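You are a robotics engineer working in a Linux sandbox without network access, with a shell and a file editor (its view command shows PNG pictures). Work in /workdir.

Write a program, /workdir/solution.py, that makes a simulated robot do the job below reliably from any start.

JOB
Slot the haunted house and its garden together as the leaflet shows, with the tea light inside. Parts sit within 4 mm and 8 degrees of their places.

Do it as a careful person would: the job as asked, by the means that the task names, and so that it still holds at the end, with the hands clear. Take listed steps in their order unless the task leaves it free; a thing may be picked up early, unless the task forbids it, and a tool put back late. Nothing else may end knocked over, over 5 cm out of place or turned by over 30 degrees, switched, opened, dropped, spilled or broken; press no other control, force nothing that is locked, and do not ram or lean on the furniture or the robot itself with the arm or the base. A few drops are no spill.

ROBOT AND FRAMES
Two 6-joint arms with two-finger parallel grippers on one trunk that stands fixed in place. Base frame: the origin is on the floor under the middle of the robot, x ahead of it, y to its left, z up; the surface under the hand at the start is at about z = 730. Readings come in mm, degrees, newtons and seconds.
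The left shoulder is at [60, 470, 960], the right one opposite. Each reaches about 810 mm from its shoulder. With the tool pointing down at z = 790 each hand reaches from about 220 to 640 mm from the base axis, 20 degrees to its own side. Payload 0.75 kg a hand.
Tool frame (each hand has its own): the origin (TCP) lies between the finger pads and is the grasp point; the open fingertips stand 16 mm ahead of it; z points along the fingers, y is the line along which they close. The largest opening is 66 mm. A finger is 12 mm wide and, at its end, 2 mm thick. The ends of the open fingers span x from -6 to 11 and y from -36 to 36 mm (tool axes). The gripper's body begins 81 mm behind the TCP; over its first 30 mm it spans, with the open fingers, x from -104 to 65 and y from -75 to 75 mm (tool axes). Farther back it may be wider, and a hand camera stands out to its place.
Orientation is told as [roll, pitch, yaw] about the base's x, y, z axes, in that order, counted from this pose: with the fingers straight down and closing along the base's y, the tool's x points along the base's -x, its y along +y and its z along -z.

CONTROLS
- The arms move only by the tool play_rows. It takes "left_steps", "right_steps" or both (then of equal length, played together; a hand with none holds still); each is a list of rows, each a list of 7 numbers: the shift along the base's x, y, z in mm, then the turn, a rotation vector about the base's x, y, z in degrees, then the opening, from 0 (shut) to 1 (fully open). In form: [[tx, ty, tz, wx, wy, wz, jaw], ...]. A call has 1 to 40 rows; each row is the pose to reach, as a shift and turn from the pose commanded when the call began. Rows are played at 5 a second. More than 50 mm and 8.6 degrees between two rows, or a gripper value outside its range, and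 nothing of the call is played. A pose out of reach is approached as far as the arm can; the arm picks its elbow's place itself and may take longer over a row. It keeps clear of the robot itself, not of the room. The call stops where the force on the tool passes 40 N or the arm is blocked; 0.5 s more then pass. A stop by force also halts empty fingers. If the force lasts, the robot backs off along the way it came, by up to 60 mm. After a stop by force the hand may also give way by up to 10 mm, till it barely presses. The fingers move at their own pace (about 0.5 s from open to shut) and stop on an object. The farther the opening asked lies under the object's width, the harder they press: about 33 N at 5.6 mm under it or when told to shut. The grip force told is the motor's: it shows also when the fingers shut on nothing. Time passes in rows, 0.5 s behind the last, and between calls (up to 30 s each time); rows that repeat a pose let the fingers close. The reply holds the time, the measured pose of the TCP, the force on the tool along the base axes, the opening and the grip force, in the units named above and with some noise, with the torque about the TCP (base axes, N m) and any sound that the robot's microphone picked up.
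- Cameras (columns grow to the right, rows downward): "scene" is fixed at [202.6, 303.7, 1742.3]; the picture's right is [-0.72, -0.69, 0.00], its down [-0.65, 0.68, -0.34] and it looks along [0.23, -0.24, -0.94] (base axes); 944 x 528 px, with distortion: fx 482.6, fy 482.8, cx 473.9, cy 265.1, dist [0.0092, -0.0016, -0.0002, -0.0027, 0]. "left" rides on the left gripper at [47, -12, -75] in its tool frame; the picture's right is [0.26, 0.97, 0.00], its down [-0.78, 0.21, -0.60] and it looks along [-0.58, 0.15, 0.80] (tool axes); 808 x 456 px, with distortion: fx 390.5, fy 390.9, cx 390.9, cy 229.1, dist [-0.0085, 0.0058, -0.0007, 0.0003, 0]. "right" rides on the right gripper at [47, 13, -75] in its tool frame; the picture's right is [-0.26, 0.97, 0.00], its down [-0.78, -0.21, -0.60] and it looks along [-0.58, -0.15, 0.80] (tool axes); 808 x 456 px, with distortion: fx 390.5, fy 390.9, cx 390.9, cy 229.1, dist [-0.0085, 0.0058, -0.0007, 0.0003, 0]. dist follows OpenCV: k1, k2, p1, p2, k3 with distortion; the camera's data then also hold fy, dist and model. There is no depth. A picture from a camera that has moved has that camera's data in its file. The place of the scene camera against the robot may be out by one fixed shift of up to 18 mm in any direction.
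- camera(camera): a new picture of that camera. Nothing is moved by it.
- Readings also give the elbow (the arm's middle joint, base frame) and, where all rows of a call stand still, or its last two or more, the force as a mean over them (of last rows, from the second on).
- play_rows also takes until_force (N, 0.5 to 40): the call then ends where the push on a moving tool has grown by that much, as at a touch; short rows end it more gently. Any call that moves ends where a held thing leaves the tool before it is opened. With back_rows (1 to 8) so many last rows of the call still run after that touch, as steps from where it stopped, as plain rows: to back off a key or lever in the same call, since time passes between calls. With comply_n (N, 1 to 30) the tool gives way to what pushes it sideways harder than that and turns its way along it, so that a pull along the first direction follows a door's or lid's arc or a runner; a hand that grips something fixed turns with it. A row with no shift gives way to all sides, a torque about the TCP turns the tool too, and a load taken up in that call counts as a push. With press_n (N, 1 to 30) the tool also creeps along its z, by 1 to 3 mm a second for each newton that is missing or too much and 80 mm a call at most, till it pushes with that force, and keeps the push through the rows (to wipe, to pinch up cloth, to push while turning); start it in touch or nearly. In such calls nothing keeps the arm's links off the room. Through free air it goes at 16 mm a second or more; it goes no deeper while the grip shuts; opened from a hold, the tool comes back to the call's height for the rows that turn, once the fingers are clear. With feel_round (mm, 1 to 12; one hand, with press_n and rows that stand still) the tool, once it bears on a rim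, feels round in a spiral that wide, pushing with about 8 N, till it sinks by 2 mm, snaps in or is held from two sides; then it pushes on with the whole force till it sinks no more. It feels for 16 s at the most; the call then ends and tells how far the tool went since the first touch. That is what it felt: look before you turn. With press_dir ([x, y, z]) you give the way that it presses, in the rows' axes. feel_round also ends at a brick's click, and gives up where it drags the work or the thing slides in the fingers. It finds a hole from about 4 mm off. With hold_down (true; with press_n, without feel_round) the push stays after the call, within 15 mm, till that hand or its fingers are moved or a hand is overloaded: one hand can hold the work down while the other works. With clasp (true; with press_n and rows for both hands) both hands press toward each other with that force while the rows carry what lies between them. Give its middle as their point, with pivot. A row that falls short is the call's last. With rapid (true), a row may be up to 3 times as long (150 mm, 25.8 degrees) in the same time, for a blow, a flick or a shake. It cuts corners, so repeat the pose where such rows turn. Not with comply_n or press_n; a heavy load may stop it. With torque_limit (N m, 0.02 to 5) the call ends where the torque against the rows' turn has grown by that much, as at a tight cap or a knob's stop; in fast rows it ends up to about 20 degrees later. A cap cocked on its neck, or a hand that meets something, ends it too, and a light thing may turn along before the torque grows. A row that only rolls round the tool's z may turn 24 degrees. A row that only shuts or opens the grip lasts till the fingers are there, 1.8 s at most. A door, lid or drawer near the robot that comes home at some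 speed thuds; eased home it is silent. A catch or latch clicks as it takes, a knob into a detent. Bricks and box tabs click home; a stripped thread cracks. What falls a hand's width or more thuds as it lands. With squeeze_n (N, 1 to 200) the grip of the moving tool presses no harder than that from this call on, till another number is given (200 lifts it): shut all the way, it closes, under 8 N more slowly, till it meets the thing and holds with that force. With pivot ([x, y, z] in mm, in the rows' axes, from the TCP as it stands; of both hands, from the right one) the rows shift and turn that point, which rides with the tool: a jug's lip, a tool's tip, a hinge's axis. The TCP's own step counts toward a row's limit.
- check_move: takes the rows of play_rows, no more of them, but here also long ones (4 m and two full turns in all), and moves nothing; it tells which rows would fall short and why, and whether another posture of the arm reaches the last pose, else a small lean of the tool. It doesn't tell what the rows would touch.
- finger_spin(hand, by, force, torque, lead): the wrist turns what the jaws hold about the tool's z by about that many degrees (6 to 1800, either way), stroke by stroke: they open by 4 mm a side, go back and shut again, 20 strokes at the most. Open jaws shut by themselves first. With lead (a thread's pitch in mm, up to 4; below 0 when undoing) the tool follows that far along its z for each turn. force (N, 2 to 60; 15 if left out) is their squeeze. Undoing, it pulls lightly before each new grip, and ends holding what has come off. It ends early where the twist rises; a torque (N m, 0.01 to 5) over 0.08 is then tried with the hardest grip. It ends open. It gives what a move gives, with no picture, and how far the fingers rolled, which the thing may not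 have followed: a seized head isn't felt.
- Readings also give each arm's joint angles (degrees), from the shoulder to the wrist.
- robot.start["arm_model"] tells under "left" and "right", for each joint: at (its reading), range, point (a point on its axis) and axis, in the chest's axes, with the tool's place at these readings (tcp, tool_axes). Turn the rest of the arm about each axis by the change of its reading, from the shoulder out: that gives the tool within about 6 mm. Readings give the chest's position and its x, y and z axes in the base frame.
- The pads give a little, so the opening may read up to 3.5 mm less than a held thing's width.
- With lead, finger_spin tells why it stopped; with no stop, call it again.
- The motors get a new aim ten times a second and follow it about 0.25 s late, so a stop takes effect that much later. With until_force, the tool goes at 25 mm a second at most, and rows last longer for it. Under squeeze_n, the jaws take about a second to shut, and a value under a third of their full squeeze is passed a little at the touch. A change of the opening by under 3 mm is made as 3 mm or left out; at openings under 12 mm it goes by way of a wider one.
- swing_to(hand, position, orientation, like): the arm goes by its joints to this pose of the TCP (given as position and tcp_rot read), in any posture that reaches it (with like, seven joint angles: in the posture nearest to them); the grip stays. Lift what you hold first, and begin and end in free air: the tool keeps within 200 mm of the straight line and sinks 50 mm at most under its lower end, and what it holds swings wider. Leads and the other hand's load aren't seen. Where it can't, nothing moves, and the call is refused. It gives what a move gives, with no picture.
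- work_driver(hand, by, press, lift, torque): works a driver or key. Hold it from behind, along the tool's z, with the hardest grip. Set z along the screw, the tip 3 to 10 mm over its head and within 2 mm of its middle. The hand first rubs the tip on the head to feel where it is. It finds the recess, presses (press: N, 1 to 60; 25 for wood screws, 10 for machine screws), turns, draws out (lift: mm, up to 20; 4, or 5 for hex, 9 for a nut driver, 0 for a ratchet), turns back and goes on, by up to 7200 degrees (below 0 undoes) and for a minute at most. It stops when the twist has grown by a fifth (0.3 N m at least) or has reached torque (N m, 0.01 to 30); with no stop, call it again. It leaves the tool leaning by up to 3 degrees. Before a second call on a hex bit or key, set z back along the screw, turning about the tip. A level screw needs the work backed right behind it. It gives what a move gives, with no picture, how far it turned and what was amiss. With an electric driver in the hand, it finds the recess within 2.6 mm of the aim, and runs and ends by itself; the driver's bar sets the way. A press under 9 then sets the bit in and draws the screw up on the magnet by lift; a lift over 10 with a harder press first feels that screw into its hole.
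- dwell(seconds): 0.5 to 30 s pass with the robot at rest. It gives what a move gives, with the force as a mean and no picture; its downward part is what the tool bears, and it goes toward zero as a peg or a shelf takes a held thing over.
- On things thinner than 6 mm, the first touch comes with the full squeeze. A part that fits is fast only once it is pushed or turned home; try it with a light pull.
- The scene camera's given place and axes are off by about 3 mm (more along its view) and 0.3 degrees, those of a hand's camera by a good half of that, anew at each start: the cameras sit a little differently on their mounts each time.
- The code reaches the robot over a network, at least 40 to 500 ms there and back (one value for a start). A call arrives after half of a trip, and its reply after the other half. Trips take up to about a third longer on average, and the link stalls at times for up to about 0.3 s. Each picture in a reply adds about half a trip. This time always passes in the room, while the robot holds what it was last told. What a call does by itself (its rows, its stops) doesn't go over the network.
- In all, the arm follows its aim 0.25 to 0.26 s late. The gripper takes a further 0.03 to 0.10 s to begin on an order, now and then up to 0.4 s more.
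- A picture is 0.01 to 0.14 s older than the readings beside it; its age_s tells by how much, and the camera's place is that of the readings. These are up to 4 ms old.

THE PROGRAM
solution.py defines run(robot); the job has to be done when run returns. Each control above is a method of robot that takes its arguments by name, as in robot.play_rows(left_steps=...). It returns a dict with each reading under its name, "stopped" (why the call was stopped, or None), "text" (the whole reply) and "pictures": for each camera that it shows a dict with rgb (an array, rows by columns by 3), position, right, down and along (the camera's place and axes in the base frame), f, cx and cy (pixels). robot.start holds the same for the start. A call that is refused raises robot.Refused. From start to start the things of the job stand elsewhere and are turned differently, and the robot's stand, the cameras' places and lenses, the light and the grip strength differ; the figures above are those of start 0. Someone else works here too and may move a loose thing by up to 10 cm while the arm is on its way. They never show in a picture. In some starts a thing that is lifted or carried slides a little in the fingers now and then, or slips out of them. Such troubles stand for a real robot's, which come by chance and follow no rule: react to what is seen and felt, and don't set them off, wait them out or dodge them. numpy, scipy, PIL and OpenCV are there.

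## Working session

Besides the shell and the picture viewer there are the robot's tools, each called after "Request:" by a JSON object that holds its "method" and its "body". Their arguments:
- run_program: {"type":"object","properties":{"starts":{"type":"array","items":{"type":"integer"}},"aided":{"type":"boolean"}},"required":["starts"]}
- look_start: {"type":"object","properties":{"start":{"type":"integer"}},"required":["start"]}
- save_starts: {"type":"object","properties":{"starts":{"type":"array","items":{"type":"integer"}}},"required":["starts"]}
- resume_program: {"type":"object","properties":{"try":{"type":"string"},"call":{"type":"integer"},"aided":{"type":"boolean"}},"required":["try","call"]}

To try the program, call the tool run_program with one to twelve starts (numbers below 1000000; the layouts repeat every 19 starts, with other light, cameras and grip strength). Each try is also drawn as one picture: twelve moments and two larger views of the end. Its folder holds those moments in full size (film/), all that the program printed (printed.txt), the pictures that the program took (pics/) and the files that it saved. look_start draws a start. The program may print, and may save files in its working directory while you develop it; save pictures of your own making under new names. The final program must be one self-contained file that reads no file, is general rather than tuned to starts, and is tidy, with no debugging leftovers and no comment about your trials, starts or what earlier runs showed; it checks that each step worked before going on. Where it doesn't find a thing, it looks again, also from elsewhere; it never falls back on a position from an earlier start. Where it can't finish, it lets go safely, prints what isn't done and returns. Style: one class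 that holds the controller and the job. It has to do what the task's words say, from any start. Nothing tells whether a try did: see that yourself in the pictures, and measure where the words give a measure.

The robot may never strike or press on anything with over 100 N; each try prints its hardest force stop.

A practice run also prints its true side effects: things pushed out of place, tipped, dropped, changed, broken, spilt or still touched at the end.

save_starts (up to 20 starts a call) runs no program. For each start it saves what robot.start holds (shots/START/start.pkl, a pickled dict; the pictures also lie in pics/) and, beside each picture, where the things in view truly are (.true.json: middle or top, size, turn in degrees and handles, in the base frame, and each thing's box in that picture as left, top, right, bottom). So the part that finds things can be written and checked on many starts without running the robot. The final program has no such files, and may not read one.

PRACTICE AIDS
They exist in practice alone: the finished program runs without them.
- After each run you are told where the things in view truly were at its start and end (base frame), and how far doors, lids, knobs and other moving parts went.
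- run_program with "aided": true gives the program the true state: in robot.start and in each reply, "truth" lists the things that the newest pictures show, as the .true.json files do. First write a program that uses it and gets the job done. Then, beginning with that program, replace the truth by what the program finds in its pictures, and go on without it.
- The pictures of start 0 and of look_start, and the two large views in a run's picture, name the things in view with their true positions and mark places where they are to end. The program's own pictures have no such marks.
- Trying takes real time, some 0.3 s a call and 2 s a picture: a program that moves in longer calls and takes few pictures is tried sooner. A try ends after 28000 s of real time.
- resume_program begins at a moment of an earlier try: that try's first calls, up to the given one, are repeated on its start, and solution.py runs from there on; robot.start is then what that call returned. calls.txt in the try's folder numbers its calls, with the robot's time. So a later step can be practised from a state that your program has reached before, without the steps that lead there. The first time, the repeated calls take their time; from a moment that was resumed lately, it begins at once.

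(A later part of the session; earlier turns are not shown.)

View /workdir/runs/019_start3/film.png

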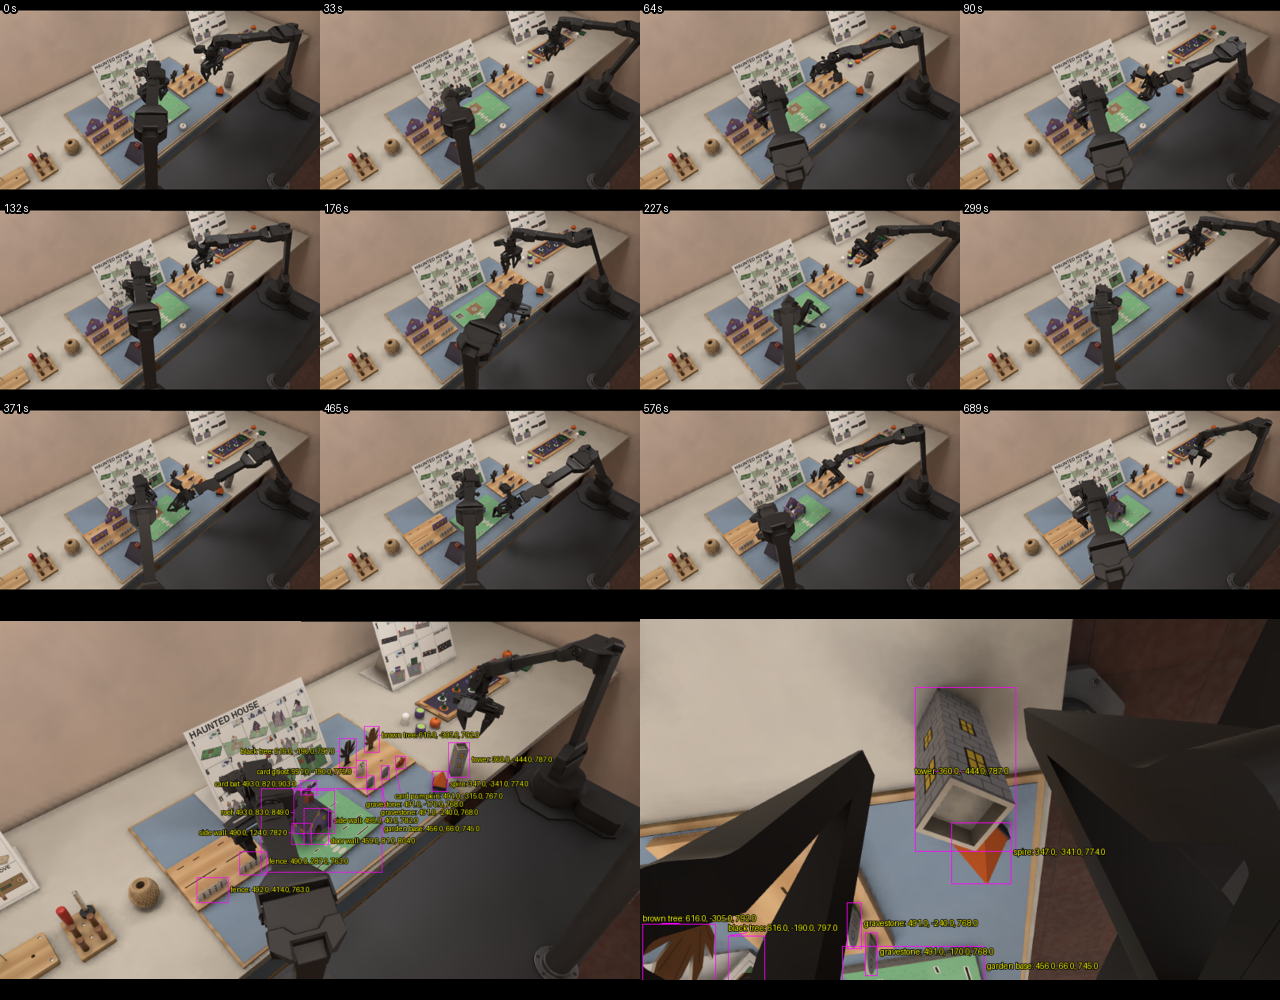

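```bash
cd /workdir && wc -l src/*.py dev/*.py
```

```text
   121 src/a_geom.py
   101 src/b_arm.py
   300 src/c_shapes.py
   310 src/d_vision.py
   185 src/e_space.py
   504 src/f_job.py
   190 src/g_job.py
   242 src/h_job.py
    11 dev/an1.py
    30 dev/an2.py
     4 dev/build.py
    16 dev/cal0.py
    29 dev/cal1.py
    38 dev/cardfit.py
    45 dev/carve.py
    76 dev/ctl.py
    12 dev/dbg.py
    21 dev/drive.py
    10 dev/ed.py
   144 dev/eng0.py
    57 dev/exp1.py
    23 dev/fric.py
    36 dev/gfit.py
    33 dev/gov.py
    87 dev/hook.py
  1953 dev/job.py
    41 dev/kin.py
    50 dev/meas.py
     9 dev/mont.py
     9 dev/off.py
     8 dev/ov.py
    49 dev/planoff.py
    13 dev/plot.py
     9 dev/sf2.py
    22 dev/sf3.py
     8 dev/sf4.py
    24 dev/sf5.py
    17 dev/sf6.py
     8 dev/showlog.py
    43 dev/solidfit.py
    26 dev/tight.py
    18 dev/util.py
  4932 total
```

```bash
cd /workdir && cat src/a_geom.py src/b_arm.py src/e_space.py
```

```text
"""Slots a card haunted house and its garden together, as its leaflet shows.

Lengths are in mm and angles in degrees. Every thing, hand and camera is a
frame in one tree. Edge models of the things are fitted to the pictures of the
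hand cameras, which places the things and calibrates the arms. One hand sets a
part while the other watches; a part that no single arm can both fetch and set
changes hands on its way.
"""
import functools
import itertools
from types import SimpleNamespace as Record

import cv2
import numpy as np
from scipy.optimize import least_squares
from scipy.spatial import ConvexHull
from scipy.spatial.transform import Rotation

# ------------------------------------------------------------------ geometry

X, Y, Z = np.eye(3)


def length(vectors):
    return np.linalg.norm(vectors, axis=-1)


def unit(vectors):
    return np.asarray(vectors, float) / length(vectors)[..., None]


def shift(offset):
    """The pose, or poses, for a shift."""
    pose = np.tile(np.eye(4), np.shape(offset)[:-1] + (1, 1))
    pose[..., :3, 3] = offset
    return pose


def turn(axis, degrees):
    """The pose, or poses, for a turn about a unit axis."""
    x, y, z = axis
    cross = np.array([[0, -z, y, 0], [z, 0, -x, 0], [-y, x, 0, 0], [0, 0, 0, 0]])
    angle = np.radians(degrees)[..., None, None]
    return np.eye(4) + np.sin(angle) * cross + (1 - np.cos(angle)) * (cross @ cross)


def moved(step):
    """The pose for a shift and a rotation vector."""
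    pose = shift(step[:3])
    pose[:3, :3] = cv2.Rodrigues(np.radians(np.asarray(step[3:], float)))[0]
    return pose


def step_of(pose):
    """The shift and the rotation vector of a pose, or of poses."""
    spin = Rotation.from_matrix(pose[..., :3, :3]).as_rotvec(degrees=True)
    return np.concatenate([pose[..., :3, 3], spin], axis=-1)


inverse = np.linalg.inv


def carry(pose, points):
    """Points of a frame, or of frames, in the parent frame."""
    turned = np.asarray(points, float) @ np.swapaxes(pose[..., :3, :3], -1, -2)
    return turned + (pose[:3, 3] if pose.ndim == 2 else pose[..., None, :3, 3])


def from_axes(x, y, z, origin=(0, 0, 0)):
    left, _, right = np.linalg.svd(np.array([x, y, z], float).T)
    pose = shift(origin)
    pose[:3, :3] = left @ right
    return pose


def about(point, pose):
    """The same turn, made about a point."""
    return shift(point) @ pose @ shift(-np.asarray(point, float))


def between(start, end, shares):
    """Poses on the straight way from one pose to another."""
    step = step_of(inverse(start) @ end)
    return np.array([start @ moved(step * share) for share in shares])


def grid(*axes):
    return np.stack(np.meshgrid(*axes, indexing="ij"), axis=-1).reshape(-1, len(axes))


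def heading(vectors):
    return np.degrees(np.arctan2(vectors[..., 1], vectors[..., 0]))


def angle_between(a, b):
    return np.degrees(np.arccos(np.clip((unit(a) * unit(b)).sum(-1), -1, 1)))


def frame(name, parent=None, local=np.eye(4), **details):
    return Record(identity=object(), name=name, parent=parent, local=local, **details)


def world(node):
    return node.local if node.parent is None else world(node.parent) @ node.local


def root_of(node):
    return node if node.parent is None else root_of(node.parent)


def rides_on(node, other):
    return node is not None and (node is other or rides_on(node.parent, other))


def attach(node, parent):
    """Hangs a frame under another one, or under none, without moving it."""
    pose = world(node)
    node.parent = parent
    node.local = pose if parent is None else inverse(world(parent)) @ pose


# ---------------------------------------------------------------------- arms

MIRROR = {"left": -1, "right": 1}
TOOL_DOWN = np.diag([-1.0, 1.0, -1.0, 1.0])
UPPER_ARM, FOREARM, WRIST_TO_TOOL = np.array([59.55, 0, 300]), 300.0, 199.8
JOINT_LOW = np.array([-100, -90, 24, -165, 14, -168])
JOINT_HIGH = np.array([120, 66, 165, 165, 118, 168])
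# (joint that carries it, kg, place in that joint's frame)
MASSES = [(1, 0.8, (39, 0, 195)), (2, 0.75, (0, 0, 165)), (5, 0.75, (-20, 0, 95))]
SAG, LOAD_STICTION = np.array([[0, 0.15, 0.18, 0.4, 0, 0], [0, 0.1, 0.12, 0, 0, 0]])
STICTION = np.array([0.1, 0.15, 0.15, 0.22, 0.3, 0.2])
FULL_OPENING, FINGERTIP = 66.0, 16.0


def shoulder(side):
    return np.array([60.0, -470.0 * MIRROR[side], 960.0])


def joint_axes(side):
    roll = MIRROR[side] * Z
    return roll, Y, Y, roll, Y, roll


def joint_frames(side, joints):
    offsets = shoulder(side), 0 * Z, UPPER_ARM, FOREARM * Z, 0 * Z, 0 * Z
    frames, pose = [], np.eye(4)
    for offset, axis, angle in zip(offsets, joint_axes(side), np.moveaxis(joints, -1, 0)):
        pose = pose @ shift(offset) @ turn(axis, angle)
        frames.append(pose)
    return frames


def tool_pose(side, joints):
    return joint_frames(side, joints)[-1] @ shift(WRIST_TO_TOOL * Z)


def joints_for(side, poses):
    """The joint angles for tool poses, elbow up; NaN where out of reach."""
    wrist = poses[..., :3, 3] - WRIST_TO_TOOL * poses[..., :3, 2] - shoulder(side)
    span, upper = length(wrist), length(UPPER_ARM)
    crook = np.degrees(np.arctan2(UPPER_ARM[0], UPPER_ARM[2]))
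    with np.errstate(invalid="ignore"):
        bend = np.arccos((span ** 2 - upper ** 2 - FOREARM ** 2) / (2 * upper * FOREARM))
        rise = np.arccos((span ** 2 + upper ** 2 - FOREARM ** 2) / (2 * upper * span))
    waist, elbow = heading(wrist), np.degrees(bend) + crook
    lift = angle_between(wrist, Z) - np.degrees(rise) - crook
    rest = turn(Y, -lift - elbow) @ turn(Z, -waist) @ poses
    twist, pitch = heading(rest[..., :3, 2]), angle_between(rest[..., :3, 2], Z)
    roll = heading(rest[..., 2, :2] * (-1, 1))
    sign = MIRROR[side]
    return np.stack([sign * waist, lift, elbow, sign * twist, pitch, sign * roll], axis=-1)


def joint_room(joints):
    """How far the joints are from their nearest limit; below zero beyond it."""
    room = np.minimum(joints - JOINT_LOW, JOINT_HIGH - joints).min(-1)
    short_of_forearm = 95 + 1.2 * np.maximum(0, 150 - np.abs(joints[..., 5])) - joints[..., 4]
    return np.nan_to_num(np.minimum(room, short_of_forearm), nan=-99.0)


def strain(joints):
    """A cost for postures near the limits; infinite well beyond them."""
    room = joint_room(joints)
    cost = (np.maximum(0, 24 - room) / 14) ** 2 + (np.maximum(0, 5 - room) / 3) ** 2
    return np.where(room > -4, cost, np.inf)


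def gravity_loads(side, joints):
    """The torque of the arm's own weight on each joint, in N m."""
    frames = joint_frames(side, joints)
    loads = np.zeros(np.shape(joints))
    for carrier, mass, place in MASSES:
        centre = frames[carrier][..., :3, :] @ (*place, 1)
        for j, axis in enumerate(joint_axes(side)[:carrier + 1]):
            lever, hinge = centre - frames[j][..., :3, 3], frames[j][..., :3, :3] @ axis
            moment = lever[..., 0] * hinge[..., 1] - lever[..., 1] * hinge[..., 0]
            loads[..., j] += 0.00981 * mass * moment
    return loads


def joint_errors(side, calibration, joints):
    """How far the links stand from the motors' readings: offsets, and flex under load."""
    return calibration[:6] + calibration[6:12] * gravity_loads(side, joints)


def joint_lag(side, joints, ways):
    """How far the soft joints rest from their command after moving the given ways (-1 to 1)."""
    loads = gravity_loads(side, joints)
    return SAG * loads - ways * (STICTION + LOAD_STICTION * np.abs(loads))


def read_pose(reply, side):
    pose = shift(reply[side + "_position"])
    pose[:3, :3] = Rotation.from_euler("xyz", reply[side + "_tcp_rot"], degrees=True).as_matrix()
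    return pose @ TOOL_DOWN


def picture_pose(picture):
    return from_axes(picture["right"], picture["down"], picture["along"], picture["position"])


# ---------------------------------------------------------- parts and grasps

ROOMY, LIFT, HOVER = 60.0, 30.0, 13.0


def distance_to(model, points):
    """About how far points of a model's frame lie outside it."""
    points = points.astype(np.float32)
    gaps = [functools.reduce(np.maximum, (points @ plane[:3] + plane[3]
                                          for plane in planes.astype(np.float32)))
            for planes in model.blocks]
    if model.sheet is not None:
        beside = -on_sheet(model.sheet, points[..., 0], points[..., 2])
        gaps.append(np.hypot(np.maximum(np.abs(points[..., 1]) - CARD / 2, 0), np.maximum(beside, 0)))
    return functools.reduce(np.minimum, gaps)


def gaps_between(model, poses, obstacles, enough=ROOMY):
    """For each pose of a model, its distance from the nearest obstacle, up to enough."""
    gaps = np.full(len(poses), float(enough))
    for obstacle in obstacles:
        relative = inverse(world(obstacle)) @ poses
        distance = distance_to(obstacle.shape, carry(relative, model.middle[None])[:, 0])
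        near = np.flatnonzero((distance < model.radius + gaps) & (gaps > 0))
        for chunk in np.array_split(near, 1 + len(near) // 200) if len(near) else ():
            distance = distance_to(obstacle.shape, carry(relative[chunk], model.centres))
            bound = np.minimum(gaps[chunk], (distance + model.reaches).min(1))
            rows, bunches = np.nonzero(distance - model.reaches < bound[:, None])
            found = distance_to(obstacle.shape, carry(relative[chunk[rows]], model.bunches[bunches]))
            np.minimum.at(gaps, chunk[rows], (found - model.paddings[bunches]).min(-1))
    return gaps


def floor_at(z):
    below = Record(blocks=[np.array([[0, 0, 1, 0]])], sheet=None)
    return frame("floor", None, shift(z * Z), shape=below)


STAND = frame("stand", shape=Record(blocks=[np.array([[1, 0, 0, -180], [0, 0, 1, -840]])], sheet=None))


def crowding(hands, rise, opening, obstacles):
    """A cost for how near a gripper comes to things as it rises from each pose."""
    gaps = np.full(len(hands), 11.5)
    for height in np.linspace(0, rise, 2 + int(rise / 25)):
        free = gaps > 0
        gaps[free] = np.minimum(gaps[free], gaps_between(
            gripper(opening), shift(height * Z) @ hands[free], obstacles, 11.5))
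    return np.where(gaps > 0, 12 / (np.abs(gaps) + 0.5) - 1, np.inf)


def awkwardness(side, hands, rise):
    """A cost for an arm's postures as it rises from each pose."""
    low, high = (strain(joints_for(side, shift(height * Z) @ hands)) for height in (0, rise))
    return low + 0.3 * high + (angle_between(hands[:, :3, 2], -Z) / 50) ** 2


def varied(poses, costs, count):
    """The indices of the cheapest poses, leaving out those much like a cheaper one."""
    order = np.argsort(costs)[:np.isfinite(costs).sum()]
    cells = np.c_[poses[order, :3, 3] / 10, poses[order, :3, 2] * 5, poses[order, :3, 0]].round()
    return order[np.sort(np.unique(cells, axis=0, return_index=True)[1])][:count]


def grasps_at(points, yaws, bite, leans=np.arange(0, 360, 5)):
    """Tool poses round closing axes that pass through points; the tips reach bite beyond."""
    approach = turn(Y, leans) @ TOOL_DOWN @ shift((-2.5, 0, bite - FINGERTIP))
    axes = shift(np.array(points, float))[:, None] @ turn(Z, np.array(yaws, float))
    return (axes[:, :, None] @ approach).reshape(-1, 4, 4)


def card_grasps(model):
    """The grasps by a card's faces that have enough of it between the pads, and their costs."""
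    pitch = max(4.0, model.radius / 12)
    points = grid(np.arange(-13, 14) * pitch, [0], np.arange(-4, 115, pitch))
    grasps = grasps_at(points[on_sheet(model.sheet, points[:, 0], points[:, 2]) > 1], [0], 5)

    def covered(across, along):
        spots = carry(grasps, grid(across, [0], along))
        return (on_sheet(model.sheet, spots[..., 0], spots[..., 2]) > 0).mean(1)

    pads, tips = covered((-2.5, 2.5, 7.5), range(-3, 16, 3)), covered((-2.5, 2.5, 7.5), (10, 14))
    good = (pads > 0.48) & (tips > 0.8) & (covered([2.5], (-10, -30)) == 0)
    centres = carry(grasps, [(2.5, 0, 8)])[:, 0]
    costs = 5 * (1 - pads) ** 2 + length(centres - model.middle) / 80 + np.abs(centres[:, 0]) / 25
    return grasps[good], costs[good]


def peg(toe, tilts, inset, overrun):
    """How a part finds its hole: tilted so that one toe is lowest, it comes down so far inside
    the hole's corner, and slides so far against that corner."""
    return Record(toe=np.array(toe), tilts=np.array(tilts), inset=np.array(inset),
                  overrun=np.array(overrun))


def tab_peg(model):
    foot = np.abs(model.cloud[model.cloud[:, 2] < 1 - TAB, 0]).max(initial=0)
    tilt = np.degrees(1.25 / foot) if foot > 20 else 0
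    return peg((foot, CARD / 2, -TAB), (tilt, 12), (0, 1.8), (0, 3)) if foot else None


def block_peg(half_width, bottom):
    return peg((half_width, half_width, bottom), (7, 7), (2.5, 2.5), (2, 2))


def nesting(peg, corner, entry):
    """The poses over its place by which a peg comes down, slides into a corner, and rights itself."""
    inset, overrun = np.array([-peg.inset, peg.overrun]) * corner
    stages = [(0, 0, entry + HOVER, 0), (*inset, entry + 3, 1), (*inset, entry - 2.5, 1),
              (*overrun, entry - 2.7, 1), (*overrun / 2, entry - 5, 0.4), (0, 0, entry - 6, 0)]
    steps = np.array([np.interp(np.arange(31), (0, 6, 11, 19, 26, 30), values)
                      for values in zip(*stages)]).T
    tilts = steps[:, 3:] * peg.tilts * corner
    return shift(steps[:, :3]) @ about(peg.toe * (*corner, 1),
                                       turn(X, -tilts[:, 1]) @ turn(Y, tilts[:, 0]))


def kind(model, turns, width, grasps, costs=0, key=None, peg=None):
    """What parts of one kind share. It looks alike after each of so many turns about its z."""
    opening = min(FULL_OPENING, round(width + 16))
    free = gaps_between(gripper(opening), grasps, [frame("part", shape=model)], 8) > 5
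    return Record(shape=model, turns=turn(Z, np.arange(turns) * 360 / turns), width=width, key=key,
                  opening=opening, snug=round(width + 5), peg=peg, grasps=grasps[free],
                  costs=(costs + np.zeros(len(grasps)))[free])


def kinds():
    def stacked(heights, yaws=(0,), bite=6):
        return grasps_at([(0, 0, z) for z in heights], yaws, bite)

    found = {name: kind(model, 2, CARD, *card_grasps(model), peg=tab_peg(model))
             for name, model in cards().items()}
    found["tea light"] = kind(tea_light(), 24, 36, stacked((12, 14), bite=5), np.repeat((0, 0.7), 72),
                              peg=block_peg(12.7, 0))
    found["roof"] = kind(roof(), 2, 20, stacked((74, 78), (0, 90), 8), key=key_colour(BRICK, 78, 8, 0.5))
    found["tower"] = kind(tower(), 4, 36, stacked(range(20, 105, 12), bite=9), peg=block_peg(18, 0))
    found["cap"] = kind(cap(), 4, 44.4, stacked((6, 8)), key=key_colour(ORANGE, 25, 12, 0.4),
                        peg=block_peg(14.5, -10))
    leans = np.arange(-40, 41, 5)
    rims = np.vstack([grasps_at([(-142.25, 50, -1.5)], (90, 270), 3.5, leans),
                      grasps_at([(-116, 84.25, -1.5)], (0, 180), 3.5, leans)])
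    found["base"] = Record(shape=garden(), turns=turn(Z, [0.0]), width=15.5, opening=46, snug=46,
                           key=key_colour(GREEN, 0, 70, 0.25), grasps=rims, costs=np.zeros(len(rims)))
    return found


def is_card(thing):
    return thing.shape.sheet is not None


def give_of(part, seated):
    """How a grasp may be off a part's true pose: a card leans in its slot, a loose solid
    swivels in the closing fingers."""
    if is_card(part):
        return about(-TAB / 2 * Z, turn(X, np.array([0, -2.5, 2.5])))
    return turn(Z, np.array([0.0] if seated or len(part.kind.turns) != 4 else [0, -14, 14]))


def step(name, on, place, yaw, depth, numbers=itertools.count()):
    """A part, what it is set on, its place there, and how far it slides into that place."""
    return Record(name=name, on=on, place=shift(place) @ turn(Z, yaw), depth=depth,
                  number=next(numbers))


LEAFLET = [
    step("tea light", "base", (-15, 38, -4), 0, 4),
    step("window wall", "base", (-15, 72, 0), 0, TAB),
    step("door wall", "base", (-15, 4, 0), 0, TAB),
    step("side wall", "base", (-57, 38, 0), 90, 62),
    step("side wall", "base", (27, 38, 0), 90, 62),
    step("roof", "base", (-15, 38, 55.5), 0, 12),
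    step("bat", "roof", (0, 0, 84.4), 0, TAB),
    step("tower", "base", (-116, 50, -9), 0, 9),
    step("cap", "tower", (0, 0, 114), 0, 10),
    step("black tree", "base", (98, 52, 0), 0, TAB),
    step("brown tree", "black tree", (0, 0, 0), 90, 102),
    step("gravestone", "base", (56, -38, 0), 0, TAB),
    step("gravestone", "base", (116, -38, 0), 0, TAB),
    step("pumpkin", "base", (-62, -38, 0), 0, TAB),
    step("ghost", "base", (-118, -38, 0), 0, TAB),
    step("fence", "base", (-95, -82, 0), 0, TAB),
    step("fence", "base", (84, -82, 0), 0, TAB),
]
```

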